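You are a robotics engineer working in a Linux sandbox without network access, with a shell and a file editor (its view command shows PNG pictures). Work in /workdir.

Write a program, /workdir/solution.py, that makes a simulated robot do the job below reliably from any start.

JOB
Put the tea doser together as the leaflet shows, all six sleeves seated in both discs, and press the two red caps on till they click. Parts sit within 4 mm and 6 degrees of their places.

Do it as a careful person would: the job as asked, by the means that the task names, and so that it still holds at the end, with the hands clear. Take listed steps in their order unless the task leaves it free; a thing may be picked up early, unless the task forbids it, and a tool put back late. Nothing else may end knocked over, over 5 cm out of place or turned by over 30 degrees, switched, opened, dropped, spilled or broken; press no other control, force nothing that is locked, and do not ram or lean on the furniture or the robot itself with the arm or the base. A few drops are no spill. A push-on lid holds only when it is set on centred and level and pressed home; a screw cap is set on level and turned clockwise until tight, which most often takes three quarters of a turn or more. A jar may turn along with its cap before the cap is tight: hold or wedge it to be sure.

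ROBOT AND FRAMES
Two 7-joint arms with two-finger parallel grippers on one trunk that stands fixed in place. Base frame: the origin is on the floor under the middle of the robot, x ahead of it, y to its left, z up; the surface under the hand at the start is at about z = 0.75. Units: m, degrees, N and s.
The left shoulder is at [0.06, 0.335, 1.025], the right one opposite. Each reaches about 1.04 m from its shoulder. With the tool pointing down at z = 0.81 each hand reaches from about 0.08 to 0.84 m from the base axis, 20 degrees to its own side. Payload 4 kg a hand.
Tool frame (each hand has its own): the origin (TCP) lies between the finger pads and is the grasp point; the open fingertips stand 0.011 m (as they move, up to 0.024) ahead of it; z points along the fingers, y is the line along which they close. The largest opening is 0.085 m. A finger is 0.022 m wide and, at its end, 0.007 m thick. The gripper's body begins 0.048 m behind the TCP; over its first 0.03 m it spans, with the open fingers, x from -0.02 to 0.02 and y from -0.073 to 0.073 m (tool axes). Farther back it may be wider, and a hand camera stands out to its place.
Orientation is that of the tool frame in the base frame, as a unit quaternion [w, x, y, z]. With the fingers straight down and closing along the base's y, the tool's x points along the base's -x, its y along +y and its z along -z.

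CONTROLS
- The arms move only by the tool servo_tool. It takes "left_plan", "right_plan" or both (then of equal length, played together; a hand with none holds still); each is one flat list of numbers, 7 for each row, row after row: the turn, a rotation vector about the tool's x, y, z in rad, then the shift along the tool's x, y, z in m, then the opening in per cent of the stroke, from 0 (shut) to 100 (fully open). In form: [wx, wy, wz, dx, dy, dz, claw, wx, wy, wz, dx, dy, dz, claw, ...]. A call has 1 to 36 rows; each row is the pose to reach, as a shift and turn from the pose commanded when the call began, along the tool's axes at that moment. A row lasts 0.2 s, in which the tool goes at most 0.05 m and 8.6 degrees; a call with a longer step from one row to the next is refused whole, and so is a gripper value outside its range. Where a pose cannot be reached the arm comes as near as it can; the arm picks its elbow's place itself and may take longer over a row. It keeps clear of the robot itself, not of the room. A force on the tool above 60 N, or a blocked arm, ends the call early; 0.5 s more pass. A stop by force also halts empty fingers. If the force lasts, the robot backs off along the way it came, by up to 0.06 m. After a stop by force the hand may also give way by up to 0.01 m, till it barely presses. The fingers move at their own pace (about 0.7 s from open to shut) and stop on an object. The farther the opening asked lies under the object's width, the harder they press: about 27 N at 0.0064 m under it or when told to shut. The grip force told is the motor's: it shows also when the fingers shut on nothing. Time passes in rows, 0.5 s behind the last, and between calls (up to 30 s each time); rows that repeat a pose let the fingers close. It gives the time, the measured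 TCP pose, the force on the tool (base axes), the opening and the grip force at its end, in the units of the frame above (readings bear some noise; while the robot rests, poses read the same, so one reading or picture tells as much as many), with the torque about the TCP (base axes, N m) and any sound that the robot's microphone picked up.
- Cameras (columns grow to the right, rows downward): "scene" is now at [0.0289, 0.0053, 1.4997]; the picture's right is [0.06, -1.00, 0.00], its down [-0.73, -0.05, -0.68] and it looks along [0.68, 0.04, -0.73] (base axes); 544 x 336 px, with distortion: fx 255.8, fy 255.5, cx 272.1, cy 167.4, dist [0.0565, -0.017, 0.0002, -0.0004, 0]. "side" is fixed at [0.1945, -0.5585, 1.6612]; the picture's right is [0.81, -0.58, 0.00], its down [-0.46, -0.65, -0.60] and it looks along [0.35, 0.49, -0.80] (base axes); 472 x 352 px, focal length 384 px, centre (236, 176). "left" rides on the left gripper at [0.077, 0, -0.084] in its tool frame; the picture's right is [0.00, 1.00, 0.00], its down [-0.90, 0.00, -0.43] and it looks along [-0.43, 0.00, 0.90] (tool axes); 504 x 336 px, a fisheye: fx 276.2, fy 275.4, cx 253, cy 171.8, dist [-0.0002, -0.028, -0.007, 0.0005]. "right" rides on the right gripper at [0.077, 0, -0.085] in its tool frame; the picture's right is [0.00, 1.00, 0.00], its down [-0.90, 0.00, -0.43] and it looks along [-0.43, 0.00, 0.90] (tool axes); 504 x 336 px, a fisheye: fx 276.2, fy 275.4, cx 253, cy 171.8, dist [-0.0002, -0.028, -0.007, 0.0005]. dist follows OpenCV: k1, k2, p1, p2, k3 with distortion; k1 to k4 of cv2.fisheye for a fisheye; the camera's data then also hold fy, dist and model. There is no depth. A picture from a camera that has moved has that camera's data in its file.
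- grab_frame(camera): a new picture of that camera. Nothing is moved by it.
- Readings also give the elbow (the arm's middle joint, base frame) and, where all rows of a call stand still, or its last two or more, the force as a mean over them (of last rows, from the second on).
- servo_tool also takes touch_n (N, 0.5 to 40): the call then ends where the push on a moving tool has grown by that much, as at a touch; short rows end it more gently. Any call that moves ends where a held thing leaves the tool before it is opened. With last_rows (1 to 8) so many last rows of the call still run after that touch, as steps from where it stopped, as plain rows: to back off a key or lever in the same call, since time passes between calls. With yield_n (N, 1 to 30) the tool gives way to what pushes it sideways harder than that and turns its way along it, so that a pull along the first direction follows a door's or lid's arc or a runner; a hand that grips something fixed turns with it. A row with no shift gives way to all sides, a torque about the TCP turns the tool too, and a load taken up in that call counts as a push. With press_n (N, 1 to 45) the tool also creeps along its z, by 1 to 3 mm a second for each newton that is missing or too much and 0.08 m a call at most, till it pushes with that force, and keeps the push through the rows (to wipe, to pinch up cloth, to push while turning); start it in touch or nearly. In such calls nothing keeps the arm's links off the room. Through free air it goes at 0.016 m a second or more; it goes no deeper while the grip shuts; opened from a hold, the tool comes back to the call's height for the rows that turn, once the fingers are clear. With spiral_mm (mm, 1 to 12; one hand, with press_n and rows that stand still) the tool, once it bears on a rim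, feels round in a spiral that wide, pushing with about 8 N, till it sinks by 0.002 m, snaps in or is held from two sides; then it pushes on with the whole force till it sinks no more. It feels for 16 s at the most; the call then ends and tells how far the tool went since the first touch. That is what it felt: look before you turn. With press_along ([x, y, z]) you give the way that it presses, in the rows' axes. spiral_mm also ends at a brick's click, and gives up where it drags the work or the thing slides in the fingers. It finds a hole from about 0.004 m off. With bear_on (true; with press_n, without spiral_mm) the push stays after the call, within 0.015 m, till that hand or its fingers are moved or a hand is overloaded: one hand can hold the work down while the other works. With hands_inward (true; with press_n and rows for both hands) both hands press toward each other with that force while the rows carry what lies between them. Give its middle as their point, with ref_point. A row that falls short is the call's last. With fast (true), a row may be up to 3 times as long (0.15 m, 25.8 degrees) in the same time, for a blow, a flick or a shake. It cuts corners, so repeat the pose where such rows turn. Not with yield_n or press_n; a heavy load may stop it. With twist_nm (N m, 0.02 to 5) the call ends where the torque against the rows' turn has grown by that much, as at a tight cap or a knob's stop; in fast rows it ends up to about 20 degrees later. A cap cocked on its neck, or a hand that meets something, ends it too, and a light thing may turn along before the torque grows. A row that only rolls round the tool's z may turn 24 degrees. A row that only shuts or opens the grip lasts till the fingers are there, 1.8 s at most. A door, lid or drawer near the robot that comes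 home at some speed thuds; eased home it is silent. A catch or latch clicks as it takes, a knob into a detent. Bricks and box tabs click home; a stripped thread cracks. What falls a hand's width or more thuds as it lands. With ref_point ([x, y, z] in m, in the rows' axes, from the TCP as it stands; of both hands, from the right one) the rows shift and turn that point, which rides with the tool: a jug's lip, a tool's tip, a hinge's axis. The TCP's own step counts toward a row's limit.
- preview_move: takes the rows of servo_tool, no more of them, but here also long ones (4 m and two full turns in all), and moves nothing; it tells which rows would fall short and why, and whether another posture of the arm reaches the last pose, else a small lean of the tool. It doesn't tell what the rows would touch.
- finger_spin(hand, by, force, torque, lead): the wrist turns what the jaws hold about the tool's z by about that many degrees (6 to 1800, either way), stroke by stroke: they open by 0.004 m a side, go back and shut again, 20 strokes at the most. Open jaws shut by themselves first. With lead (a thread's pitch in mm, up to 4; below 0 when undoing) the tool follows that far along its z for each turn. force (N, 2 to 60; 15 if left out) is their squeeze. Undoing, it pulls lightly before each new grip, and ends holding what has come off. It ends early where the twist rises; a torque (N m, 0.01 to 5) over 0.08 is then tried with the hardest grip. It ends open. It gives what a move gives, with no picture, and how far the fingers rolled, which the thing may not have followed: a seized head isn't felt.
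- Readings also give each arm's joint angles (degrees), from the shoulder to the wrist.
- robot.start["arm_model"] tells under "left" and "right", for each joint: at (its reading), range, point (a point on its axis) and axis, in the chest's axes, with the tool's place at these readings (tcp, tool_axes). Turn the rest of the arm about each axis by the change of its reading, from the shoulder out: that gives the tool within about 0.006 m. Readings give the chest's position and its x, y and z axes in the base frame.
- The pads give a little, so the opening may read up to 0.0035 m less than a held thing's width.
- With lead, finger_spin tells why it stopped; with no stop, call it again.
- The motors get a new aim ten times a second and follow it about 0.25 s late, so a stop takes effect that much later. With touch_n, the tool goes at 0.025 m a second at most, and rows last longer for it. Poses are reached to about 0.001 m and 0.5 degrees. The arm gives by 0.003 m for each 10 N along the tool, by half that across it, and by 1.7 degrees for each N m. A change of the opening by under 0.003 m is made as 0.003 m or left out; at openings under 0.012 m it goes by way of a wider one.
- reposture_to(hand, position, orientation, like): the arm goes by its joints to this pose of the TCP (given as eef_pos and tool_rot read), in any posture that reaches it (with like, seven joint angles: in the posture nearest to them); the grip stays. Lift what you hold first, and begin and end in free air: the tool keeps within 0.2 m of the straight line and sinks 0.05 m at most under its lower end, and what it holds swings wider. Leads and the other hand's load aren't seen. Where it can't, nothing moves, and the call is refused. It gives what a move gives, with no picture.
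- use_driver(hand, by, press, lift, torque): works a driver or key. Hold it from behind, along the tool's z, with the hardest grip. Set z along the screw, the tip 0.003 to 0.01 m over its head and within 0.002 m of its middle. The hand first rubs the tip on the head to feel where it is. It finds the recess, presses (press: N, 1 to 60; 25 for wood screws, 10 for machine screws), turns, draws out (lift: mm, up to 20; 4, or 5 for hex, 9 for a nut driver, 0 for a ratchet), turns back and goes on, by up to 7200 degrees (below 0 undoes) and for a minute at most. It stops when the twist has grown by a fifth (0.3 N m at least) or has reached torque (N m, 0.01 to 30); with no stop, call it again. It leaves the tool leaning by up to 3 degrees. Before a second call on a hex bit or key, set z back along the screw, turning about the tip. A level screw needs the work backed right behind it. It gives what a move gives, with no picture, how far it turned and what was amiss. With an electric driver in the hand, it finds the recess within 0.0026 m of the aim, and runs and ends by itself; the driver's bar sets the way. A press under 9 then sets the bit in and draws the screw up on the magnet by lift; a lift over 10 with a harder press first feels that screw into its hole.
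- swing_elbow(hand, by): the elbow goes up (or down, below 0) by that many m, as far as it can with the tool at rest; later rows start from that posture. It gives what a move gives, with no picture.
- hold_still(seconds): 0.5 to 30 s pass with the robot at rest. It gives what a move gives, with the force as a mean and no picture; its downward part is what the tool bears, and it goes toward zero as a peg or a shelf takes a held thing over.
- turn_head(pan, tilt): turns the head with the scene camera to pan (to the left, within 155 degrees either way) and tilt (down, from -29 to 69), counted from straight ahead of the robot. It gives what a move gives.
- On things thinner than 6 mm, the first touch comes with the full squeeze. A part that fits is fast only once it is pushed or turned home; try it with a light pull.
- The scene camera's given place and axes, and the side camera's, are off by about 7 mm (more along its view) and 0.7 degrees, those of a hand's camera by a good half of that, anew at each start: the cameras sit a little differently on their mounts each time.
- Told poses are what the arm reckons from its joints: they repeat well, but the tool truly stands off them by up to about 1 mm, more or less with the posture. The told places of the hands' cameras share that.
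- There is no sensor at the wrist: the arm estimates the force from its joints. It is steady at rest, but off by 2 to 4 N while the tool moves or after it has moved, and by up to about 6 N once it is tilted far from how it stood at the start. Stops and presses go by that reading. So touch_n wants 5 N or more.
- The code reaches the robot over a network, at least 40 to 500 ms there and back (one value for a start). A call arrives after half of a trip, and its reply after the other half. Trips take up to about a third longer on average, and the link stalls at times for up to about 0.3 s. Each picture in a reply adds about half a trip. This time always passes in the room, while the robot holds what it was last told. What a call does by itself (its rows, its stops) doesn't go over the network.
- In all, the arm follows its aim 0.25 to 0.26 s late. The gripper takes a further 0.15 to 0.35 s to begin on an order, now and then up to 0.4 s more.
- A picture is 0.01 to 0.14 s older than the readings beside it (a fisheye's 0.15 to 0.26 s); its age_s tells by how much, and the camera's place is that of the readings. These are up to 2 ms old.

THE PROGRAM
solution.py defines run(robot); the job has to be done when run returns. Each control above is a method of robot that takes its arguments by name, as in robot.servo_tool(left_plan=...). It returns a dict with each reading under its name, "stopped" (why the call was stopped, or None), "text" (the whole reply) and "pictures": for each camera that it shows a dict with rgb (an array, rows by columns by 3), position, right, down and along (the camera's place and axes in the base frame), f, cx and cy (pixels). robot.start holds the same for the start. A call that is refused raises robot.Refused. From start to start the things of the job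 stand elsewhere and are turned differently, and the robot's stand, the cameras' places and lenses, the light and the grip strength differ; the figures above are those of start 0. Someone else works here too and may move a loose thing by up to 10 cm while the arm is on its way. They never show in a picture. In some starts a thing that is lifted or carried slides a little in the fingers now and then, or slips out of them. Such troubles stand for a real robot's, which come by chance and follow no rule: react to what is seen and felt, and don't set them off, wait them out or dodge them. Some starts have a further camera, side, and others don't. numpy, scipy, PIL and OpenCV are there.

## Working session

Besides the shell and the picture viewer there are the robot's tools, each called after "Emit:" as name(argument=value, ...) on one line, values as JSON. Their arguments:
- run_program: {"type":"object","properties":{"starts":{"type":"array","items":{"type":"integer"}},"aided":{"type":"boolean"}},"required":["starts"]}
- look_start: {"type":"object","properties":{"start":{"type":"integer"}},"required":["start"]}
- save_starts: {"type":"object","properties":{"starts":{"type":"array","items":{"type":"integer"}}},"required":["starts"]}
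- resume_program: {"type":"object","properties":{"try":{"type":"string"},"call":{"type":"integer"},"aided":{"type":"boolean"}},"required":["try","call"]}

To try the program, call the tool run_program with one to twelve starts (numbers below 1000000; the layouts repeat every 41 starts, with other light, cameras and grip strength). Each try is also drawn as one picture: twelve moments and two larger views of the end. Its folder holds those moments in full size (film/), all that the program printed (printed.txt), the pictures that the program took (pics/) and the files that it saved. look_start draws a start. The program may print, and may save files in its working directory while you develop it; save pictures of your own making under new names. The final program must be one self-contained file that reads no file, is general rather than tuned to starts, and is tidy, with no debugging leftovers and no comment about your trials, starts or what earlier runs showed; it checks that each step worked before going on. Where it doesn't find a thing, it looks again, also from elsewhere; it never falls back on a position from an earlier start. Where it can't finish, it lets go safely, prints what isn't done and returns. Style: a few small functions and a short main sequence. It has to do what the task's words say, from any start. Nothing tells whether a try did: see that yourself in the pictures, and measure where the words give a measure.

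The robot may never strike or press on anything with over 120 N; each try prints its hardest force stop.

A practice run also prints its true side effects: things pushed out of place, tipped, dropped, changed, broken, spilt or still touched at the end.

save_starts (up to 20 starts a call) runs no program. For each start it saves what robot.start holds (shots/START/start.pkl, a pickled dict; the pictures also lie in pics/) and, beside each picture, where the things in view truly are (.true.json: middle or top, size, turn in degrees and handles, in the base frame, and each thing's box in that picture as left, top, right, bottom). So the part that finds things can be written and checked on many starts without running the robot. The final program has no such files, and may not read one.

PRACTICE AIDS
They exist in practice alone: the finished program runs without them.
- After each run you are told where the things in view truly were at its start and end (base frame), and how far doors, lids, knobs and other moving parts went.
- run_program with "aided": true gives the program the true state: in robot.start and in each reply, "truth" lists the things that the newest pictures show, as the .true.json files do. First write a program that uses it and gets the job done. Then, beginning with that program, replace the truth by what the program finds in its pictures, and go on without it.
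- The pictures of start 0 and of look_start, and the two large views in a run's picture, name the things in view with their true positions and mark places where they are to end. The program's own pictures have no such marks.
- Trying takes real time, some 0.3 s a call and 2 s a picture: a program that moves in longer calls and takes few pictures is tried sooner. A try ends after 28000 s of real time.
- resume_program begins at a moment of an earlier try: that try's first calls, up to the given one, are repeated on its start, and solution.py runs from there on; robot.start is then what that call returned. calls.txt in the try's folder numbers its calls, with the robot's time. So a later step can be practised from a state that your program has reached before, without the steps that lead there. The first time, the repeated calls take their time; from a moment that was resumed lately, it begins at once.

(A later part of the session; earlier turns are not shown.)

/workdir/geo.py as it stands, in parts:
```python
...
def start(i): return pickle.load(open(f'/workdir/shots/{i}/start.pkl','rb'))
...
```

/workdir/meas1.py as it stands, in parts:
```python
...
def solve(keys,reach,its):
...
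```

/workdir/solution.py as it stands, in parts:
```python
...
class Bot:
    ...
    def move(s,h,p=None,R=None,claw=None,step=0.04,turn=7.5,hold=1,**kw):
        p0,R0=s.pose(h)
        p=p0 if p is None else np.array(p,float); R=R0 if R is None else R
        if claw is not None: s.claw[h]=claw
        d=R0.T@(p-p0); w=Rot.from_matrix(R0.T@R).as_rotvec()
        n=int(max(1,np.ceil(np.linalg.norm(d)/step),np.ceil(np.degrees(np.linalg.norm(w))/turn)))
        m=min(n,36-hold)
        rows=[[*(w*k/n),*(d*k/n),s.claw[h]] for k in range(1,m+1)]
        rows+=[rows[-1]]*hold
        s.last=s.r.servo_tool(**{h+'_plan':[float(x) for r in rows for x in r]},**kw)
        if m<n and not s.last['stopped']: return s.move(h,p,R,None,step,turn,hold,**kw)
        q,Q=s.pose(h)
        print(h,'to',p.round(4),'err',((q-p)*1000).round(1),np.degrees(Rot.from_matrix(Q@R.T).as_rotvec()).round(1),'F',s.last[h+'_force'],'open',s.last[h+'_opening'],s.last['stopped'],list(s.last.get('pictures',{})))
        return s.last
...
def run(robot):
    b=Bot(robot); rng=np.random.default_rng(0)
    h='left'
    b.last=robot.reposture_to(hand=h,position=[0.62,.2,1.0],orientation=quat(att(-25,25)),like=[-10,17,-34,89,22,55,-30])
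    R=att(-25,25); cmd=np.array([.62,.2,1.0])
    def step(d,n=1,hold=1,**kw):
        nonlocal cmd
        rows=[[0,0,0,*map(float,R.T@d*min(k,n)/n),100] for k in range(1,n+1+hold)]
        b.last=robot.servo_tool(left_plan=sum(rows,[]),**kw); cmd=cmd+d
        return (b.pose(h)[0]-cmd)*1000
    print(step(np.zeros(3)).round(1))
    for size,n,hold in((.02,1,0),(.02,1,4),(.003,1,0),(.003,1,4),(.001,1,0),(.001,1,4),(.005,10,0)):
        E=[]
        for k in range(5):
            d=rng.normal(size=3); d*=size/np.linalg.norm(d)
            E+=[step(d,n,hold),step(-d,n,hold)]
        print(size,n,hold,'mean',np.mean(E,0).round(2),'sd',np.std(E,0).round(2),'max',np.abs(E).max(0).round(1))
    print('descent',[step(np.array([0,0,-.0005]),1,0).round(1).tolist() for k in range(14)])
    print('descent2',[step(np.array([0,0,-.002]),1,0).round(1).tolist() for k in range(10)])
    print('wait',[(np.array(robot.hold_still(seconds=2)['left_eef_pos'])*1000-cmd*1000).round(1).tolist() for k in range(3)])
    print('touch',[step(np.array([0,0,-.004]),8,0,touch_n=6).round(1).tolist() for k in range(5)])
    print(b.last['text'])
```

```bash
cd /workdir; mkdir -p src
cat > src/a_model.py <<'E'
"""Puts the tea doser together. Lengths are in mm, angles in degrees, poses are 4x4 matrices."""
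from dataclasses import dataclass, field

import cv2
import numpy as np
from scipy.spatial.transform import Rotation

TABLE, TRAY = 750.0, 754.0
UP = np.array([0.0, 0.0, 1.0])


# ---------------------------------------------------------------- poses

def pose(at=(0, 0, 0), turn=(0, 0, 0)):
    T = np.eye(4)
    T[:3, :3] = Rotation.from_rotvec(np.radians(turn)).as_matrix()
    T[:3, 3] = at
    return T


def spot(x, y, z, yaw=0):
    return pose((x, y, z), (0, 0, yaw))


def inv(T):
    return np.linalg.inv(T)


def apply(T, points):
    return points @ T[:3, :3].T + T[:3, 3]


def change(A, B):
    """Shift and turn that lead from pose A to pose B, in A's axes."""
    D = inv(A) @ B
    return np.r_[D[:3, 3], np.degrees(Rotation.from_matrix(D[:3, :3]).as_rotvec())]


def yaw_of(T):
    return np.degrees(np.arctan2(T[1, 0], T[0, 0]))


def lean_of(T):
    return np.degrees(np.arccos(min(T[2, 2], 1)))


def wrap(angle, period=360):
    return (angle + period / 2) % period - period / 2


def norm(v):
    return np.linalg.norm(v, axis=-1)


# ---------------------------------------------------------------- the parts

@dataclass(eq=False)
class Kind:
    """Shape and look of a part, with its origin in the middle of its foot."""
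    name: str
    drums: list                 # upright cylinders: x, y, radius, bottom, top
    rims: list                  # further circular edges: x, y, radius, height
    key: tuple                  # the circle to search for: radius, height
    colour: tuple               # its usual colour, and the distance from the axis where it shows
    boxes: list = field(default_factory=list)       # x0, x1, y0, y1, z0, z1
    period: float = 0           # the turn after which it looks the same; 0 if round
    width: float = 0            # between the pads
    grip_z: float = 0           # height of the pads' middle


SIX = [(42 * np.cos(a), 42 * np.sin(a)) for a in np.radians(np.arange(0, 360, 60))]
POST_X, RING_X, HOPPER_X, PIN_TOP = -84, 102, -42, 187

STAND = Kind("stand",
             [(0, 0, 18, 11, 88), (0, 0, 64, 88.5, 94), (0, 0, 6, 94, 167), (0, 0, 4, 167, 186),
              (POST_X, 0, 10, 11, 121.5), (POST_X, 0, 4, 121.5, 186), (RING_X, 0, 28.4, 11, 14)],
             [(42, 0, 10, 94), (RING_X, 0, 23.6, 14)], (64, 94), ((150, 152, 158), 25),
             [(-104.5, 135.5, -60, 60, 0, 11.5)], 360, 12, 146)
BEAKER = Kind("beaker", [(0, 0, 23, 0, 48)], [(0, 0, 20, 48)], (21.5, 48), ((170, 170, 175), 21.5),
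              width=46, grip_z=47)
CUP = Kind("cup disc", [(0, 0, 62, 0, 9.5), (0, 0, 12.8, 9.5, 30)],
           [(0, 0, 6.3, 30)] + [(x, y, 13.5, 9.5) for x, y in SIX], (62, 9.5), ((235, 232, 228), 58),
           period=60, width=26, grip_z=29)
SLEEVE = Kind("sleeve", [(0, 0, 12.8, 0, 40)], [(0, 0, 10, 40)], (11.5, 40), ((175, 135, 45), 11.5),
              width=26, grip_z=39)
COVER = Kind("cover disc", [(0, 0, 62, 0, 9.5), (0, 0, 13, 9.5, 28)],
             [(0, 0, 6.3, 28)] + [(x, y, 10.1, 9.5) for x, y in SIX], (62, 9.5), ((60, 110, 185), 57),
             period=60, width=26, grip_z=29)
SPACER = Kind("spacer", [(0, 0, 10, 0, 46)], [(0, 0, 5, 46)], (10, 46), ((60, 60, 63), 7.5),
              width=20, grip_z=41)
BRIDGE = Kind("bridge", [], [(0, 0, 14, 8), (-42, 0, 4.6, 8), (42, 0, 4.6, 8)], (14, 8), ((70, 130, 100), 17.5),
              [(-56, 56, -21, 21, 0, 8)], 180, 42, 7)
CAP = Kind("cap", [(0, 0, 10, 0, 14.7)], [], (10, 14.7), ((225, 70, 65), 5), width=20, grip_z=19)
HOPPER = Kind("hopper", [(0, 0, 40, 78, 97.5)], [(0, 0, 37, 97.5)], (38.5, 97.5), ((215, 210, 195), 28),
              width=80, grip_z=90)
LID = Kind("lid", [(0, 0, 41, 7, 10), (0, 0, 8.8, 10, 26.5)], [], (41, 10), ((70, 70, 73), 30),
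           width=18, grip_z=29)


@dataclass(eq=False)
class Thing:
    kind: Kind
    pose: np.ndarray


def circle(x, y, radius, z):
    a = np.linspace(0, 2 * np.pi, int(20 + radius), endpoint=False)
    out = np.c_[np.cos(a), np.sin(a), 0 * a]
    return out * radius + (x, y, z), np.cross(UP, out)


def line(a, b):
    a, b = np.array(a, float), np.array(b, float)
    n = int(3 + norm(b - a) / 6)
    return np.linspace(a, b, n + 2)[1:-1], np.tile((b - a) / norm(b - a), (n, 1))


def outline(kind, eye):
    """Points on the part's edges as seen from the eye, and the edges' directions there."""
    edges = [circle(*rim) for rim in kind.rims]
    for x, y, radius, bottom, top in kind.drums:
        edges += [circle(x, y, radius, bottom), circle(x, y, radius, top)]
        away = eye[:2] - (x, y)
        if norm(away) > radius and top - bottom > 12:
            for side in (-1, 1):
                a = np.arctan2(away[1], away[0]) + side * np.arccos(radius / norm(away))
                at = (x + radius * np.cos(a), y + radius * np.sin(a))
                edges.append(line((*at, bottom), (*at, top)))
    for x0, x1, y0, y1, bottom, top in kind.boxes:
        corners = [(x0, y0), (x1, y0), (x1, y1), (x0, y1)]
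        edges += [line((*corners[i - 1], z), (*corners[i], z)) for i in range(4) for z in (bottom, top)]
    return np.vstack([e[0] for e in edges]), np.vstack([e[1] for e in edges])


def hidden(drums, boxes, points, eye, grow):
    """Which points the solids, grown by so much, hide from the eye."""
    ray = eye - points + 1e-9
    result = np.zeros(len(points), bool)
    for x, y, radius, bottom, top in drums:
        span = np.sort(([bottom - grow, top + grow] - points[:, 2:]) / ray[:, 2:]).clip(0, 1)
        off = points[:, :2] - (x, y)
        nearest = (-(off * ray[:, :2]).sum(1) / (ray[:, :2] ** 2).sum(1)).clip(*span.T)
        result |= (span[:, 1] > span[:, 0]) & (norm(off + nearest[:, None] * ray[:, :2]) < radius + grow)
    for box in np.array(boxes, float):
        a, b = (box[0::2] - grow - points) / ray, (box[1::2] + grow - points) / ray
        result |= np.minimum(a, b).max(1).clip(0) < np.maximum(a, b).min(1).clip(None, 1)
    return result


def tip_ahead(opening):
    """How far the fingertips stand ahead of the TCP."""
    return np.sqrt(57.15 ** 2 - (opening / 2 - 5.45) ** 2) - 32.5


def hand_boxes(opening):
    """Fingers, links, body, wrist and cameras in the tool frame."""
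    t, y = tip_ahead(opening), opening / 2
    half = [(-11, 11, y, y + 7, t - 20, t), (-11, 11, y, y + 13, t - 38, t - 20),
            (-14, 14, y, y + 31, t - 58, t - 36), (-20, 20, min(y, 8), y + 14, -68, t - 38),
            (-14, 14, 0, min(74, y + 54), -95, t - 56), (-20, 20, 0, 44, -100, -62),
            (-38, 38, 0, 43, -150, -92), (-46, 46, 0, 46, -350, -140),
            (0, 80, 0, 48, -200, -150), (60, 100, 0, 20, -110, -74)]
    return np.array([box for x0, x1, y0, y1, z0, z1 in half
                     for box in ((x0, x1, y0, y1, z0, z1), (x0, x1, -y1, -y0, z0, z1))], float)
E
cat > src/b_vision.py <<'E'


# ---------------------------------------------------------------- seeing

STANDING = np.array([30, 30, 0.6, 0.15, 0.15, 10])      # how loosely a pose is known, in its own axes


class View:
    """A hand camera's picture. `mount` corrects the camera's told place and is shared by the hand's views."""

    def __init__(self, picture, mount, tool, opening):
        self.lens, self.mount, self.tool, self.opening = picture, mount, tool, opening
        self.image = cv2.GaussianBlur(picture["rgb"].astype(np.float32), (0, 0), 0.7)
        self.told = pose(1000 * np.array(picture["position"]))
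        axes = np.array([picture[k] for k in ("right", "down", "along")]).T
        self.told[:3, :3] = Rotation.from_matrix(axes).as_matrix()

    @property
    def camera(self):
        return self.told @ self.mount

    def project(self, points):
        p, lens = apply(inv(self.camera), points), self.lens
        radius = norm(p[..., :2]) + 1e-9
        angle = np.arctan2(radius, p[..., 2]).clip(0, 1.4)
        bent = angle * np.polyval([*lens["dist"][::-1], 1], angle ** 2)
        return p[..., :2] * (bent / radius)[..., None] * (lens["f"], lens["fy"]) + (lens["cx"], lens["cy"])

    def sample(self, pixels):
        pixels = pixels.astype(np.float32)
        return cv2.remap(self.image, pixels, None, cv2.INTER_LINEAR, borderMode=cv2.BORDER_REPLICATE)

    def shows(self, points, things=(), own=None):
        """Which points lie in the picture and are hidden neither by the hand nor by the things."""
        pixels, eye = self.project(points), self.camera[:3, 3]
        size = np.array(self.image.shape[1::-1])
        seen = (np.abs(pixels - size / 2) < size / 2 - 5).all(1) & (norm(pixels - size / 2) < 0.54 * size[0])
        to_tool = inv(self.tool)
        seen &= ~hidden([], hand_boxes(self.opening)[:12], apply(to_tool, points), apply(to_tool, eye), 1)
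        for thing in things:
            to_thing = inv(thing.pose)
            seen &= ~hidden(thing.kind.drums, thing.kind.boxes, apply(to_thing, points), apply(to_thing, eye),
                            -0.2 if thing is own else 1)
        return seen


class Edges:
    """The picture's edge strength across a thing's outline, and how the outline moves with the thing."""
    STEP = 0.25

    def __init__(self, view, thing, others, reach):
        points, along = outline(thing.kind, apply(inv(thing.pose), view.camera[:3, 3]))
        points, along = apply(thing.pose, points), along @ thing.pose[:3, :3].T
        seen = view.shows(points, [thing] + [t for t in others if t is not thing], thing)
        self.points, along, self.count = points[seen], along[seen], int(seen.sum())
        if not self.count:
            return
        pixels = view.project(self.points)
        slopes = np.stack([view.project(self.points + 0.1 * e) - pixels for e in np.eye(3)], -1) / 0.1
        tangent = np.einsum("nij,nj->ni", slopes, along)
        tangent /= norm(tangent)[:, None] + 1e-9
        normal = tangent[:, ::-1] * (1, -1)
        self.pull = np.einsum("ni,nij->nj", normal, slopes)
        steps = np.arange(-reach - 0.75, reach + 0.76, self.STEP)
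        across = pixels[:, None] + steps[:, None] * normal[:, None]
        left, middle, right = (view.sample(across + k * tangent[:, None]) for k in (-1, 0, 1))
        mean = (left + middle + right) / 3
        self.steps = steps[3:-3]
        self.strength = norm(mean[:, 6:] - mean[:, :-6])
        self.askew = 0.75 * norm(right - left)[:, 3:-3]

    def rates(self, T):
        """Pixels across the edge for each mm and degree by which the frame T moves the points."""
        R = T[:3, :3]
        return np.c_[self.pull @ R, np.radians(np.cross(self.points - T[:3, 3], self.pull)) @ R]

    def support(self, offsets):
        """Mean edge evidence for each row of offsets of the outline, in pixels."""
        clean = (self.strength - self.askew).clip(0)
        index = np.rint((offsets - self.steps[0]) / self.STEP).astype(int).clip(0, len(self.steps) - 1)
        return (clean / (clean + 20))[np.arange(self.count), index].mean(-1)

    def nearest(self):
        """Offset and weight of the likeliest edge at each point."""
        s, rows = self.strength, np.arange(self.count)
        peaks = np.zeros_like(s)
        peaks[:, 1:-1] = (s - self.askew).clip(0)[:, 1:-1] * (s[:, 1:-1] >= s[:, :-2]) * (s[:, 1:-1] > s[:, 2:])
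        peaks /= peaks + 20
        i = (peaks * np.exp(-(self.steps / self.steps[-1]) ** 2)).argmax(1).clip(1, s.shape[1] - 2)
        a, b, c = s[rows, i - 1], s[rows, i], s[rows, i + 1]
        between = ((a - c) / np.minimum(a - 2 * b + c, -1e-6)).clip(-1, 1) * self.STEP / 2
        return self.steps[i] + between, peaks[rows, i]


def snap(view, thing, others, ranges):
    """Moves the thing to where its outline finds the most edges, within ranges along its own six axes."""
    edges = Edges(view, thing, others, 24)
    if edges.count >= 12:
        axes = [np.linspace(-r, r, 1 + 2 * min(int(r / 0.5), 12 if np.count_nonzero(ranges) < 3 else 7)) for r in ranges]
        moves = np.stack(np.meshgrid(*axes), -1).reshape(-1, 6)
        support = edges.support(moves @ edges.rates(thing.pose).T)
        best = moves[(support - 0.02 * norm(moves / np.maximum(ranges, 1e-9)) ** 2).argmax()]
        thing.pose = thing.pose @ pose(best[:3], best[3:])


def fit(views, things, others=(), spread=STANDING, expected=None, mount=None, reaches=(4, 3, 2, 2)):
    """Fits the things' poses, and the camera mount if given, to the edges in the views.

    Each pose is drawn toward the expected one within the spread. Returns for each thing
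    the share of its visible outline that lies on an edge."""
    expected = expected or [thing.pose.copy() for thing in things]
    size = 6 * len(things) + 6
    stiffness = np.r_[np.tile(spread, len(things)), [3, 3, 3, 0.3, 0.3, 0.3] if mount is not None else [1e-4] * 6] ** -2.0
    for reach in reaches:
        rates, offsets, weights, owners = [np.zeros((0, size))], [[]], [[]], [[]]
        for view in views:
            for k, thing in enumerate(things):
                edges = Edges(view, thing, [*things, *others], reach)
                if edges.count:
                    rate = np.zeros((edges.count, size))
                    rate[:, 6 * k:6 * k + 6], rate[:, -6:] = edges.rates(thing.pose), -edges.rates(view.camera)
                    for pile, values in zip((rates, offsets, weights, owners), (rate, *edges.nearest(), [k] * edges.count)):
                        pile.append(values)
        rates, offsets, weights, owners = (np.concatenate(pile) for pile in (rates, offsets, weights, owners))
        prior = np.concatenate([change(t.pose, e) for t, e in zip(things, expected)]
                               + [np.zeros(6) if mount is None else change(mount, np.eye(4))])
        step = np.zeros(size)
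        for _ in range(8):
            w = weights / (1 + ((offsets - rates @ step) / (0.35 * reach)) ** 2) ** 2
            step = np.linalg.solve(rates.T @ (rates * w[:, None]) + np.diag(stiffness),
                                   rates.T @ (w * offsets) + stiffness * prior)
        for k, thing in enumerate(things):
            thing.pose = thing.pose @ pose(*step[6 * k:6 * k + 6].reshape(2, 3))
        if mount is not None:
            mount[:] = mount @ pose(*step[-6:].reshape(2, 3))
    found = (np.abs(offsets - rates @ step) < 1) & (weights > 0.25)
    return [found[owners == k].sum() / max((owners == k).sum(), 25) for k in range(len(things))]
E
cat > devlib.py <<'E'
import os
os.environ['OMP_NUM_THREADS']='1';os.environ['OPENBLAS_NUM_THREADS']='1'
import glob,pickle,json,time
from PIL import Image
for f in sorted(glob.glob('/workdir/src/[a-y]_*.py')): exec(compile(open(f).read(),f,'exec'))
np.set_printoptions(precision=2,suppress=True,linewidth=170)
NAMES={'doser stand':STAND,'cup disc':CUP,'cover disc':COVER,'dosing sleeve':SLEEVE,'spacer':SPACER,'hopper bridge':BRIDGE,'hopper':HOPPER,'hopper lid':LID,'catch beaker':BEAKER,'retaining cap':CAP}
def true_things(tr):
    out=[]
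    for t in tr:
        k=NAMES.get(t['name'])
        if k is None: continue
        T=spot(t['centre'][0]*1000,t['centre'][1]*1000,t['foot_top_z'][0]*1000,t['yaw'])
        if k is STAND: T=T@spot(-15,0,0)
        out.append(Thing(k,T))
    return out
def tool_of(r,h):
    q=r[h+'_tool_rot'];T=pose(np.array(r[h+'_eef_pos'])*1000);T[:3,:3]=Rotation.from_quat([*q[1:],q[0]]).as_matrix();return T
def draw(view,things,s=2,col=(255,0,255)):
    im=cv2.resize(view.lens['rgb'],None,fx=s,fy=s,interpolation=cv2.INTER_CUBIC)
    for t in things:
        e=Edges(view,t,things,2)
        for u,v in view.project(e.points): cv2.circle(im,(int((u*s+(s-1)/2)*16),int((v*s+(s-1)/2)*16)),13,col,-1,cv2.LINE_AA,4)
    return im
def sheet(ims,cols,f='/workdir/tmp/a.png'):
    ims=list(ims)
    while len(ims)%cols: ims.append(ims[0]*0)
    Image.fromarray(np.vstack([np.hstack(ims[i:i+cols]) for i in range(0,len(ims),cols)])).save(f)
E
cat > t1.py <<'E'
from devlib import *
L=pickle.load(open('runs/005_start3/log.pkl','rb'))
for h,kinds in(('left',(COVER,CUP,SLEEVE,STAND)),('right',(BRIDGE,CAP,SPACER,LID,BEAKER,HOPPER,STAND))):
    mount=np.eye(4)
    V=[View(r['pictures'][h],mount,tool_of(r,h),r[h+'_opening']*1000) for n,r in L if h in r['pictures'] and n in('over','cal')]
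    TT=true_things(json.load(open('shots/3/pics/000_scene.true.json'))['things'])
    for sel in (range(8),(0,2,5),(0,3,5),(0,2,4),(0,5,6),(0,1,7),(0,)):
        mount[:]=np.eye(4);tr=[t for t in TT if t.kind in kinds];th=[Thing(t.kind,t.pose.copy()) for t in tr]
        t0=time.time()
        q=fit([V[i] for i in sel],th,mount=mount,reaches=(10,8,6,4,3,2,2))
        print(h,sel,change(np.eye(4),mount),'err',np.mean([a.pose[:3,3]-b.pose[:3,3] for a,b in zip(th,tr)],0),'%.1fs'%(time.time()-t0))
        if len(sel)==8:
            print(np.array(q));
            for a,b in zip(th,tr): print('  ',a.kind.name,change(b.pose,a.pose))
            for v in V:
                a=Thing(th[0].kind,th[0].pose.copy()) ; i=[t.kind for t in th].index(kinds[0]);a=Thing(kinds[0],th[i].pose.copy())
                fit([v],[a],[t for t in th if t is not th[i]]);print('   view',a.pose[:3,3]-th[i].pose[:3,3],change(th[i].pose,a.pose)[3:])
E
python3 t1.py
```

```text
left range(0, 8) [-2.3   0.6   1.88 -0.63  0.08  0.31] err [-0.57 -1.21  0.42] 2.1s
[0.82 0.91 0.9  0.95 0.98 0.97 0.98 0.99 0.94]
   stand [ 2.06 -1.35  0.02 -0.12 -0.04  0.33]
   cup disc [ 1.53 -0.97  0.33 -0.02 -0.02 -0.15]
   cover disc [ 1.47 -0.45  0.65  0.02  0.   -0.16]
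   sleeve [ 0.57 -0.22  0.52 -0.    0.02 -0.  ]
   sleeve [ 0.7  -0.41  0.46  0.    0.    0.  ]
   sleeve [ 0.86 -0.46  0.5  -0.01  0.02  0.  ]
   sleeve [ 1.07 -0.61  0.45 -0.   -0.    0.  ]
   sleeve [ 1.28 -0.7   0.33 -0.01 -0.    0.  ]
   sleeve [ 1.14 -0.74  0.49  0.   -0.    0.  ]
   view [ 0.11  0.27 -0.22] [-0.01 -0.   -0.16]
   view [ 0.29  0.   -0.08] [-0.01  0.    0.07]
   view [ 0.05 -0.04 -0.24] [-0.01  0.01  0.03]
   view [-0.13 -0.06 -0.44] [0.   0.   0.04]
   view [ 0.26 -0.03 -0.02] [ 0.02 -0.02  0.  ]
   view [-0.24 -0.03 -0.33] [-0.01  0.    0.04]
   view [-0.3   0.26 -0.29] [ 0.01 -0.   -0.02]
   view [ 0.01 -0.15 -0.06] [-0.01  0.01  0.  ]
left (0, 2, 5) [-2.54  1.11  2.35 -0.52  0.17  0.12] err [-0.27 -1.56  0.01] 0.7s
left (0, 3, 5) [-2.74  1.32  2.23 -0.48  0.2   0.06] err [-0.26 -1.53  0.02] 0.7s
left (0, 2, 4) [-2.59  1.69  2.38 -0.48  0.09  0.26] err [-0.47 -0.86 -0.  ] 0.7s
left (0, 5, 6) [-2.58  0.91  1.67 -0.46  0.18 -0.05] err [ 0.24 -1.51  0.03] 0.7s
left (0, 1, 7) [-0.33  0.27  2.73 -0.64  0.13  0.3 ] err [-0.11 -3.44 -0.04] 0.7s
left (0,) [-0.25  0.14  2.1  -0.35  0.05  0.  ] err [ 1.82 -2.75  0.01] 0.3s
right range(0, 8) [ 2.33  1.25  4.65  0.11 -0.01 -0.17] err [ 1.69 -0.96 -0.36] 1.4s
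[0.69 0.93 0.84 0.78 0.86 0.94 0.95 0.98]
   stand [-0.34  0.95 -0.7   0.05  0.18  0.47]
   spacer [ 1.32  1.93 -0.64  0.01 -0.04 -0.  ]
   bridge [ 0.9   1.97 -0.36 -0.01  0.02  0.64]
   hopper [ 1.03  1.73  0.45  0.02 -0.03  0.  ]
   lid [ 0.66  1.51 -0.58 -0.06  0.02  0.  ]
   beaker [ 1.3   2.01 -0.23  0.03 -0.02 -0.01]
   cap [ 1.26  1.45 -0.34 -0.   -0.01  0.  ]
   cap [ 1.56  1.93 -0.51  0.   -0.   -0.  ]
   view [-0.05 -0.42 -0.08] [-0.    0.    0.33]
   view [ 0.05 -0.25 -0.07] [ 0.    0.   -0.39]
   view [-0.19 -0.11  0.02] [-0.    0.    0.04]
   view [ 0.09  0.4  -0.06] [0.   0.   0.03]
   view [-0.02  0.06  0.01] [-0.    0.   -0.05]
   view [ 0.25 -0.02 -0.01] [-0.    0.    0.22]
   view [0.42 0.01 0.01] [-0.   -0.   -0.06]
   view [-0.23 -0.04  0.03] [-0.    0.   -0.03]
right (0, 2, 5) [2.41 1.29 4.45 0.15 0.01 0.03] err [ 1.58 -1.35  0.02] 0.5s
right (0, 3, 5) [ 2.11  1.6   4.64  0.17  0.01 -0.07] err [ 1.71 -0.98  0.05] 0.8s
right (0, 2, 4) [ 2.36  1.16  4.07  0.07 -0.   -0.1 ] err [ 1.44 -1.21  0.07] 0.6s
right (0, 5, 6) [1.71 1.82 5.02 0.26 0.05 0.1 ] err [ 1.8  -1.01 -0.04] 0.6s
right (0, 1, 7) [-0.11  0.92  3.59  0.01 -0.02 -0.26] err [1.55 1.37 0.02] 0.7s
right (0,) [-0.03  0.15  2.64  0.07  0.1   0.01] err [ 2.3  -0.25  0.01] 0.2s
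```

```bash
cd /workdir; cat > t2.py <<'E'
from devlib import *
import collections
C=collections.defaultdict(list);ims=[]
for i in range(30):
    s=pickle.load(open(f'shots/{i}/start.pkl','rb'))
    TT=true_things(json.load(open(f'shots/{i}/pics/000_scene.true.json'))['things'])
    for h in('left','right'):
        m=np.eye(4);v=View(s['pictures'][h],m,tool_of(s,h),85)
        th=[Thing(t.kind,t.pose.copy()) for t in TT]
        q=fit([v],th,spread=np.array([.5,.5,.5,.1,.1,.5]),mount=m,reaches=(6,4,3,2))
        for t,qq in zip(th,q):
            if norm(t.pose[:2,3]-v.camera[:2,3])>380: continue
            P=apply(t.pose,circle(0,0,t.kind.colour[1],t.kind.key[1])[0])
            if v.shows(P,[x for x in th if x is not t]).mean()<.9: continue
            c=v.sample(v.project(P)[None])[0].mean(0)+15
            C[t.kind.name].append([np.log(c[0]/c[1]),np.log(c[2]/c[1]),np.log(c.mean()),qq,*(c-15)])
        if h=='right' and i in(1,2,4,5,6,9,10,11,13,14,17,22): ims.append(s['pictures'][h]['rgb'])
for k,v in C.items():
    v=np.array(v);print(k,len(v),'mean',v.mean(0),'sd',v.std(0)[:4],'min',v.min(0)[:4],'max',v.max(0)[:4])
sheet(ims,4)
E
python3 t2.py
```

```text
stand 6 mean [  0.    -0.     5.19   0.71 169.62 169.27 169.66] sd [0.02 0.02 0.25 0.04] min [-0.03 -0.02  4.85  0.65] max [0.03 0.03 5.53 0.8 ]
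cup disc 20 mean [ -0.    -0.03   5.51   0.83 234.5  235.29 227.69] sd [0.01 0.02 0.06 0.06] min [-0.03 -0.07  5.41  0.63] max [ 0.02 -0.    5.59  0.9 ]
sleeve 161 mean [  0.02  -0.57   4.63   0.75 107.11 104.68  52.67] sd [0.07 0.05 0.13 0.09] min [-0.12 -0.65  4.39  0.56] max [ 0.25 -0.42  5.    0.99]
spacer 28 mean [-0.01  0.03  4.66  0.91 90.22 91.01 93.94] sd [0.03 0.03 0.1  0.08] min [-0.07 -0.06  4.42  0.69] max [0.07 0.08 4.88 0.98]
bridge 33 mean [ -0.31  -0.13   4.8    0.95  87.47 124.7  108.02] sd [0.04 0.03 0.09 0.03] min [-0.39 -0.19  4.62  0.85] max [-0.22 -0.04  4.97  1.  ]
lid 18 mean [-0.01  0.02  4.6   0.81 83.44 84.17 86.2 ] sd [0.03 0.03 0.1  0.04] min [-0.06 -0.07  4.38  0.71] max [0.08 0.07 4.81 0.88]
beaker 6 mean [  0.02   0.01   5.4    0.9  207.83 204.09 206.26] sd [0.02 0.01 0.07 0.05] min [-0.   -0.01  5.27  0.79] max [0.05 0.03 5.45 0.95]
cap 51 mean [  0.71  -0.02   5.1    0.93 234.06 108.39 105.47] sd [0.1  0.03 0.08 0.04] min [ 0.4  -0.08  4.91  0.79] max [0.92 0.05 5.27 1.  ]
hopper 7 mean [  0.04  -0.11   5.19   0.74 175.38 168.93 150.46] sd [0.02 0.02 0.09 0.08] min [-0.   -0.14  5.05  0.63] max [ 0.06 -0.08  5.31  0.84]
cover disc 6 mean [ -0.46   0.42   4.93   0.93  68.79 118.2  186.77] sd [0.02 0.01 0.11 0.02] min [-0.49  0.4   4.79  0.88] max [-0.45  0.43  5.1   0.95]
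```

View /workdir/tmp/a.png

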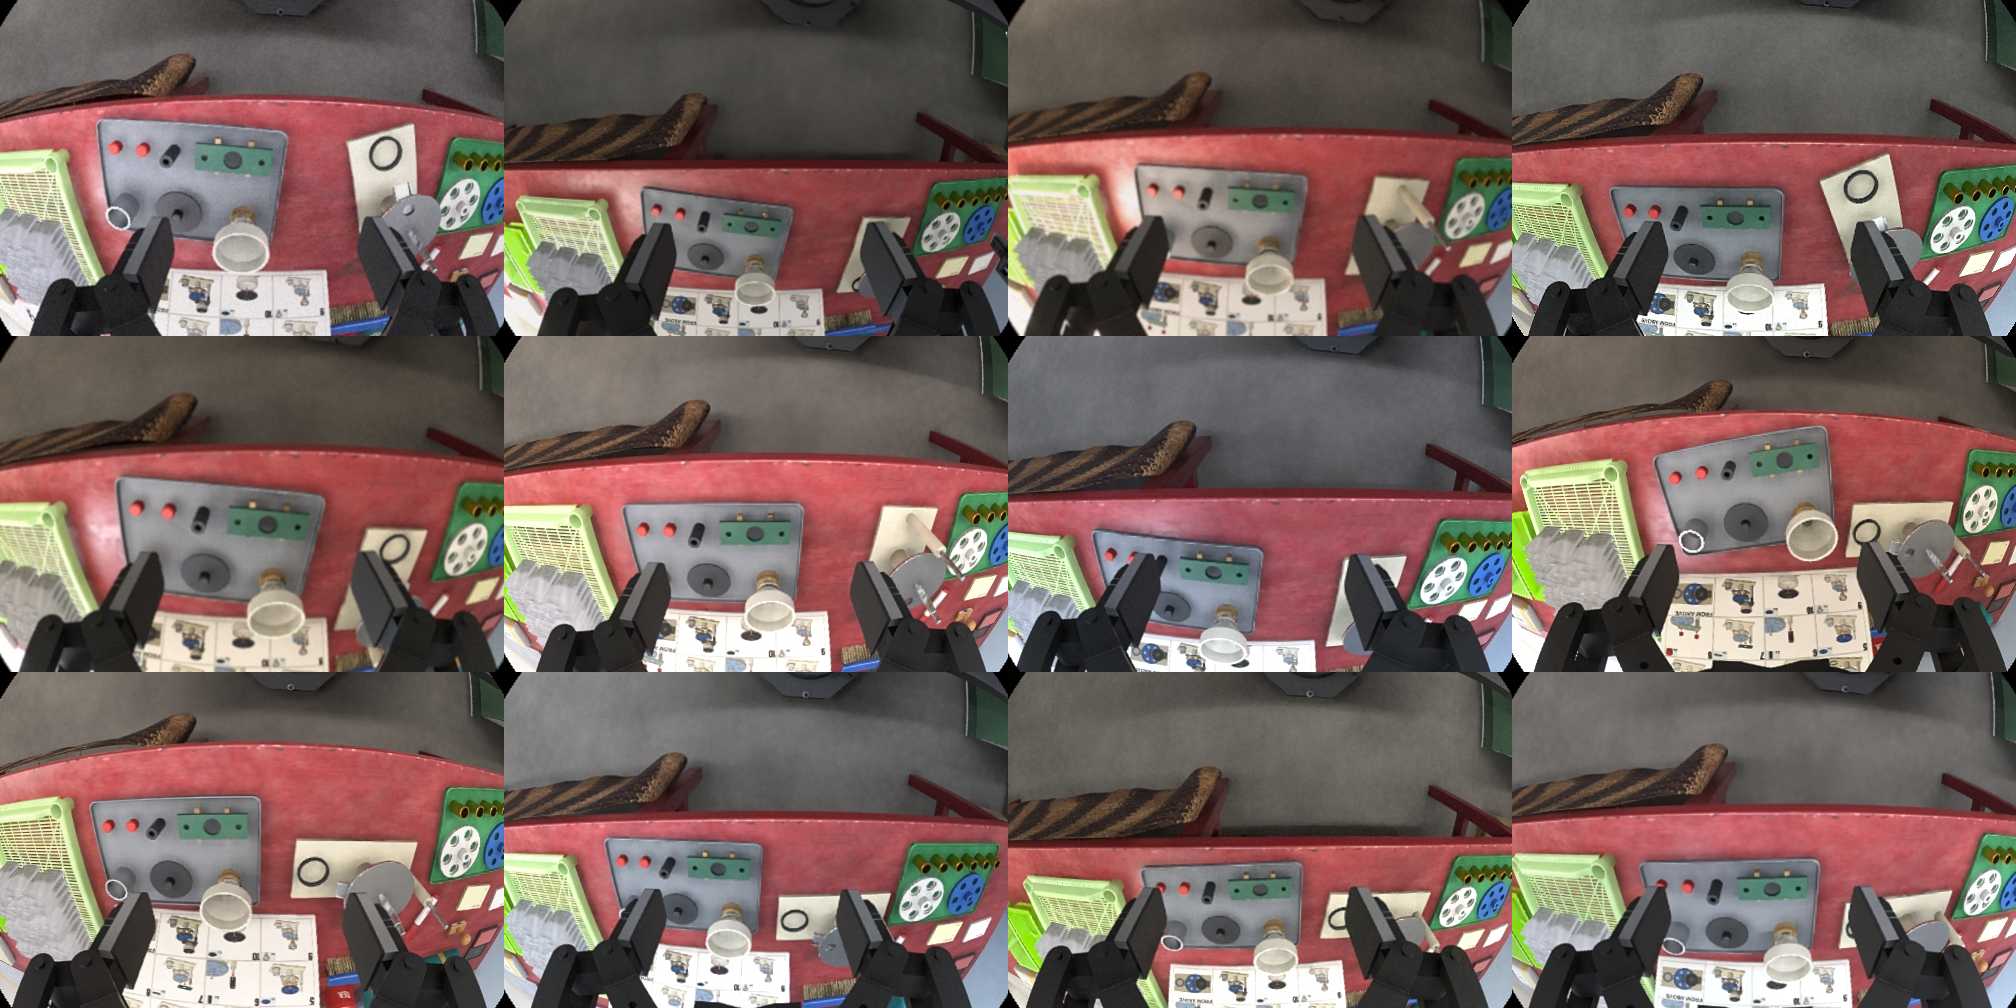

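```bash
cd /workdir; python3 - <<'E'
import re
s=open('src/a_model.py').read()
for a,b in [("(150, 152, 158), 25","(165, 165, 167), 25"),("(170, 170, 175), 21.5","(205, 203, 205), 21.5"),("(175, 135, 45)","(125, 115, 55)"),("(60, 110, 185)","(68, 118, 187)"),("(60, 60, 63), 7.5","(85, 86, 88), 7.5"),("(70, 130, 100)","(82, 125, 105)"),("(225, 70, 65)","(235, 100, 97)"),("(215, 210, 195), 28","(180, 174, 155), 28"),("(70, 70, 73), 30","(82, 83, 85), 30")]:
    assert a in s; s=s.replace(a,b)
open('src/a_model.py','w').write(s)
s=open('src/b_vision.py').read()
a=s.index('def snap');b=s.index('def fit')
s=s[:a]+'''def snap(view, thing, others, ranges):
    """Moves the thing to where its outline finds most edges, within ranges in its own axes; returns the support."""
    edges = Edges(view, thing, others, 24)
    if edges.count < 12:
        return 0
    count = 25 if np.count_nonzero(ranges) < 3 else 13
    moves = np.stack(np.meshgrid(*[np.linspace(-r, r, count if r else 1) for r in ranges]), -1).reshape(-1, 6)
    support = edges.support(moves @ edges.rates(thing.pose).T) - 0.02 * norm(moves / np.maximum(ranges, 1e-9)) ** 2
    thing.pose = thing.pose @ pose(*moves[support.argmax()].reshape(2, 3))
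    return support.max()


'''+s[b:]+'''

def colour_match(rgb, usual):
    """1 where a colour is the usual one, falling toward 0 with the difference in hue and brightness."""
    ratio = np.log((rgb + 15) / (np.array(usual) + 15.0))
    light = ratio.mean(-1)
    return 1 / (1 + (norm(ratio - light[..., None]) / 0.22) ** 2 + (light / 0.5) ** 2)


def circles(view, kind, foot):
    """Places on a level at which the picture shows the kind's circle in its colour, best first, with scores."""
    cell, (radius, height) = 1.5, kind.key
    x, y = np.mgrid[-350:350:cell, -450:450:cell] + view.camera[:2, 3, None, None]
    pixels = view.project(np.dstack([x, y, 0 * x + foot + height]))
    inside = ((pixels > 0) & (pixels < view.image.shape[1::-1])).all(2)
    flat = view.sample(pixels)
    gx, gy = np.gradient(flat, axis=(0, 1))
    oriented = ((gx + 1j * gy) ** 2).sum(2) * inside
    oriented /= np.abs(oriented) + 100
    half = int(max(radius, kind.colour[1]) / cell) + 4
    u, v = np.mgrid[-half:half + 1, -half:half + 1] * cell
    rim, band = (np.exp(-((np.hypot(u, v) - r) / w) ** 2) for r, w in ((radius, 2), (kind.colour[1], 1.2)))
    rim = rim * np.exp(2j * np.arctan2(v, u)) / rim.sum()
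    score = cv2.filter2D(oriented.real, -1, rim.real) + cv2.filter2D(oriented.imag, -1, rim.imag)
    score *= colour_match(cv2.filter2D(flat, -1, band / band.sum()).clip(0), kind.colour[0]) * inside
    peaks = np.argwhere((score == cv2.dilate(score, np.ones((15, 15)))) & (score > 0.06))
    return sorted(((score[i, j], x[i, j], y[i, j]) for i, j in peaks), reverse=True)


def settle(view, thing, others, reach=6):
    """Refines the pose of a thing that stands within reach of where it is believed; returns the fit's quality."""
    snap(view, thing, others, (reach, reach, 0, 0, 0, 3 if thing.kind.period else 0))
    return fit([view], [thing], others)[0]


def find(view, kind, foot, others=(), count=1, top=None):
    """Up to count things of the kind that stand on that level. `top` is a part that covers its search circle."""
    found = []
    for score, x, y in circles(view, *((top.kind, top.pose[2, 3]) if top else (kind, foot)))[:count + 2]:
        turned = [Thing(kind, spot(x, y, foot, yaw)) for yaw in range(0, kind.period or 1, 10)]
        around = [*others, Thing(top.kind, spot(x, y, top.pose[2, 3]))] if top else others
        thing = max(turned, key=lambda t: snap(view, t, around, (3, 3, 0, 0, 0, 6 if kind.period else 0)))
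        quality = fit([view], [thing], around)[0]
        print("   cand", kind.name, thing.pose[:2, 3].round(), round(score, 2), round(quality, 2)) if VERBOSE else 0  #DBG
        if quality > 0.5 and score > 0.12:
            found.append((score * quality, thing))
    return [thing for _, thing in sorted(found, key=lambda f: -f[0])[:count]]
'''
s=s.replace("STANDING = np","VERBOSE = False  #DBG\nSTANDING = np")
open('src/b_vision.py','w').write(s)
E
cat > t3.py <<'E'
from devlib import *
import devlib,collections
FOOT={STAND:750,BRIDGE:766}
res=collections.defaultdict(list)
t0=time.time()
for i in range(0,30):
    s=pickle.load(open(f'shots/{i}/start.pkl','rb'))
    TT=true_things(json.load(open(f'shots/{i}/pics/000_scene.true.json'))['things'])
    for h,kinds in(('left',(COVER,CUP,SLEEVE,STAND)),('right',(BRIDGE,CAP,SPACER,LID,BEAKER,HOPPER))):
        v=View(s['pictures'][h],np.eye(4),tool_of(s,h),85)
        for k in kinds:
            tr=[t for t in TT if t.kind is k]
            vis=[t for t in tr if v.shows(apply(t.pose,circle(0,0,*k.key)[0])).mean()>.9 and norm(t.pose[:2,3]-v.camera[:2,3])<330]
            if len(vis)<len(tr): continue
            c=circles(v,k,FOOT.get(k,754))
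            good=[x for x in c if min(norm(t.pose[:2,3]-x[1:]) for t in tr)<14];bad=[x for x in c if x not in good]
            F=find(v,k,FOOT.get(k,754),count=len(tr))
            ok=len(F)==len(tr) and all(min(norm(t.pose[:2,3]-f.pose[:2,3])+(abs(wrap(yaw_of(t.pose)-yaw_of(f.pose),k.period)) if k.period else 0) for f in F)<14 for t in tr)
            res[k.name].append((ok,good[len(tr)-1][0] if len(good)>=len(tr) else 0,bad[0][0] if bad else 0))
            if not ok: print(i,k.name,[f.pose[:2,3] for f in F],[t.pose[:2,3] for t in tr])
for k,v in res.items():
    v=np.array(v);print(k,len(v),v[:,0].sum(),'true min',v[:,1].min().round(2),'false max',v[:,2].max().round(2))
print(time.time()-t0)
E
python3 t3.py
```

```text
4 cap [] [array([ 593., -469.]), array([ 589., -519.])]
4 spacer [] [array([ 596., -419.])]
22 sleeve [array([559.53, 127.26]), array([562.39, 176.03]), array([565.04, 225.37]), array([567.55, 274.4 ]), array([570.58, 323.03])] [array([575., 380.]), array([573., 331.]), array([570., 282.]), array([567., 233.]), array([565., 184.]), array([562., 135.])]
28 cup disc [] [array([579., 173.])]
28 sleeve [array([475.05, 127.18]), array([474.97, 221.11]), array([474.95, 174.35]), array([475.21, 269.56]), array([475.42, 316.92])] [array([475., 372.]), array([475., 323.]), array([475., 274.]), array([475., 225.]), array([475., 176.]), array([475., 127.])]
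28 stand [] [array([559.79, -34.02])]
cup disc 15 14.0 true min 0.68 false max 0.33
bridge 30 30.0 true min 0.44 false max 0.31
cap 20 19.0 true min 0.22 false max 0.2
spacer 25 24.0 true min 0.4 false max 0.62
lid 11 11.0 true min 0.0 false max 0.68
beaker 3 3.0 true min 0.76 false max 0.39
sleeve 15 13.0 true min 0.39 false max 0.19
cover disc 5 5.0 true min 0.62 false max 0.08
hopper 5 5.0 true min 0.59 false max 0.54
stand 1 0.0 true min 0.37 false max 0.26
61.025550842285156
```

```bash
cd /workdir; python3 - <<'E'
s=open('src/b_vision.py').read()
s=s.replace("""STANDING = np.array([30, 30, 0.6, 0.15, 0.15, 10])      # how loosely a pose is known, in its own axes
""","""# How loosely a pose is known beforehand, as shifts and turns in its own axes.
STANDING = np.array([30, 30, 0.6, 0.15, 0.15, 10])
ROUGH = np.array([30, 30, 4, 0.7, 0.7, 10])
""")
s=s.replace("quality = fit([view], [thing], around)[0]\n","quality = fit([view], [thing], around, ROUGH, reaches=(6, 4, 3, 2, 2))[0]\n")
s=s.replace("            found.append((score * quality, thing))","            found.append((score * quality ** 2, Thing(kind, spot(*thing.pose[:2, 3], foot, yaw_of(thing.pose)))))")
open('src/b_vision.py','w').write(s)
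E
cat > src/c_arm.py <<'E'


# ---------------------------------------------------------------- moving

STROKE = 85.3
POSTURE = [-10, 17, -34, 89, 22, 55, -30]       # elbow up, wrist in the middle of its range


class Trouble(Exception):
    """A step that did not work."""


class Slipped(Trouble):
    """The part has left the fingers."""


def aimed(at, heading, tilt):
    """A tool pose with the fingers tilted from straight down toward the heading and the camera on top."""
    return spot(*at, heading) @ pose(turn=(0, -tilt, 0)) @ pose(turn=(180, 0, 0))


def moved(T, shift):
    return pose(shift) @ T


def at_height(T, z):
    return moved(T, UP * (z - T[2, 3]))


class Arm:
    """One arm with its gripper and camera."""

    def __init__(self, robot, side):
        self.robot, self.side = robot, side
        self.outward = 1 if side == "left" else -1
        self.shoulder = np.array([60, 335 * self.outward, 1025])
        self.mount = np.eye(4)
        self.asked = STROKE
        self.read(robot.start)
        self.aim = self.tool

    def read(self, reply):
        w, x, y, z = reply[self.side + "_tool_rot"]
        self.tool = pose(1000 * np.array(reply[self.side + "_eef_pos"]))
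        self.tool[:3, :3] = Rotation.from_quat([x, y, z, w]).as_matrix()
        self.opening = 1000 * reply[self.side + "_opening"]
        self.force = np.array(reply[self.side + "_force"])
        self.reply = reply

    def servo(self, poses, **options):
        """Plays one row for each pose, in as many calls as it takes; returns why it stopped, if it did."""
        for first in range(0, len(poses), 36):
            steps = [change(self.aim, T) for T in poses[first:first + 36]]
            rows = [[*np.radians(s[3:]), *s[:3] / 1000, 100 * self.asked / STROKE] for s in steps]
            self.read(self.robot.servo_tool(**{self.side + "_plan": np.ravel(rows).tolist()}, **options))
            self.aim = self.aim @ pose(*steps[-1].reshape(2, 3))
            miss = change(self.aim, self.tool)
            say("      servo", self.side, len(steps), options, "at", self.tool[:3, 3].round(1), "miss", miss.round(1), "F", self.force, "open", round(self.opening, 1), self.reply["stopped"], extra(self.reply))  #DBG
            if self.reply["stopped"] or "press_n" in options or norm(miss[:3]) > 8 or norm(miss[3:]) > 2:
                self.aim = self.tool
                return self.reply["stopped"] or ("pressed" if "press_n" in options else "fell short")
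            if norm(self.force) < 6:
                self.aim = self.aim @ pose(*(miss * (0.25 if norm(miss[:3]) < 1.3 else 1)).reshape(2, 3))
        return None

    def path(self, targets, step):
        """Rows along straight lines through the targets, with a pause at each."""
        rows, last = [], self.aim
        for target in targets:
            way = change(last, target)
            n = int(max(norm(way[:3]) / step, norm(way[3:]) / 7)) + 1
            rows += [last @ pose(*(way * k / n).reshape(2, 3)) for k in range(1, n + 1)] + [target] * 2
            last = target
        return rows

    def go(self, *targets, step=35, opening=None):
        """Moves through free air."""
        self.asked = self.asked if opening is None else opening
        stopped = self.servo(self.path(targets, step))
        if stopped:
            raise Trouble(f"the {self.side} arm stopped: {stopped}")

    def fingers(self, opening):
        self.asked = opening
        self.servo([self.aim] * 4)

    def reposture(self, target):
        x, y, z, w = Rotation.from_matrix(target[:3, :3]).as_quat().tolist()
        self.read(self.robot.reposture_to(hand=self.side, position=(target[:3, 3] / 1000).tolist(),
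                                          orientation=[w, x, y, z], like=POSTURE))
        self.aim = self.tool

    def look(self):
        picture = self.robot.grab_frame(camera=self.side)["pictures"][self.side]
        return View(picture, self.mount, self.tool, self.opening)

    def overview(self):
        return aimed((600, 210 * self.outward, 1070), 0, 27)

    def parking(self):
        return aimed((470, 460 * self.outward, 1070), 0, 25)
E
cat > src/z_dev.py <<'E'


import pickle, time
def say(*a): print(*a)
def extra(r):
    std=('stopped','text','time','pictures','truth','chest position','chest axes','head pan, tilt')
    lines=[l for l in r['text'].split('\n') if not l.startswith(('time:','left_','right_','chest ','head pan','left joints','right joints'))]
    keys={k:v for k,v in r.items() if k not in std and not k.startswith(('left','right'))}
    return f't={r.get("time")} {lines or ""} {keys or ""}'
class Recorder:
    def __init__(s,robot):
        s.r=robot;s.start=robot.start;s.Refused=robot.Refused;s.f=open('rec.pkl','wb');pickle.dump(('start',{},robot.start),s.f);s.truth=robot.start.get('truth');s.n=0;s.known={}
    def __getattr__(s,n):
        def call(**kw):
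            r=getattr(s.r,n)(**kw);s.n+=1;pickle.dump((n,kw,r),s.f);s.f.flush()
            if n=='grab_frame': print('      [pic',s.n,']')
            if n=='grab_frame' and r.get('truth'):
                s.truth=r['truth']
                for t in s.truth:
                    key=(t['name'],tuple(t['centre']),t['yaw'],t['tilt'])
                    if key not in s.known and s.known.get(0): print('      TRUTH',*key,t['foot_top_z'])
                    s.known[key]=1
                s.known[0]=1
            return r
        return call
_run=run
def run(robot):
    np.set_printoptions(precision=2,suppress=True,linewidth=200)
    rec=Recorder(robot)
    for t in robot.start.get('truth') or []: rec.known[(t['name'],tuple(t['centre']),t['yaw'],t['tilt'])]=1
    _run(rec)
E
cat > ex5.py <<'E'
def run(robot):
    arms=[Arm(robot,s) for s in('left','right')]
    for a in arms: a.reposture(a.parking())
    for a in arms:
        a.go(a.overview()); a.look()
        for h,t in((-60,35),(35,15),(0,45)):
            c=np.array([620,290*a.outward,760]);T=aimed(c,h*a.outward,t);ax=T[:3,:3]@[-.43,0,.9]
            T=moved(T,-ax*(330/-ax[2])-T[:3,:3]@[77,0,-84]);a.go(T);a.look()
        a.go(aimed((600,0,1030),-20*a.outward,30));a.look()
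        a.go(a.parking())
E
cat src/a_model.py src/b_vision.py src/c_arm.py ex5.py src/z_dev.py > solution.py
```

```text
(no output)
```

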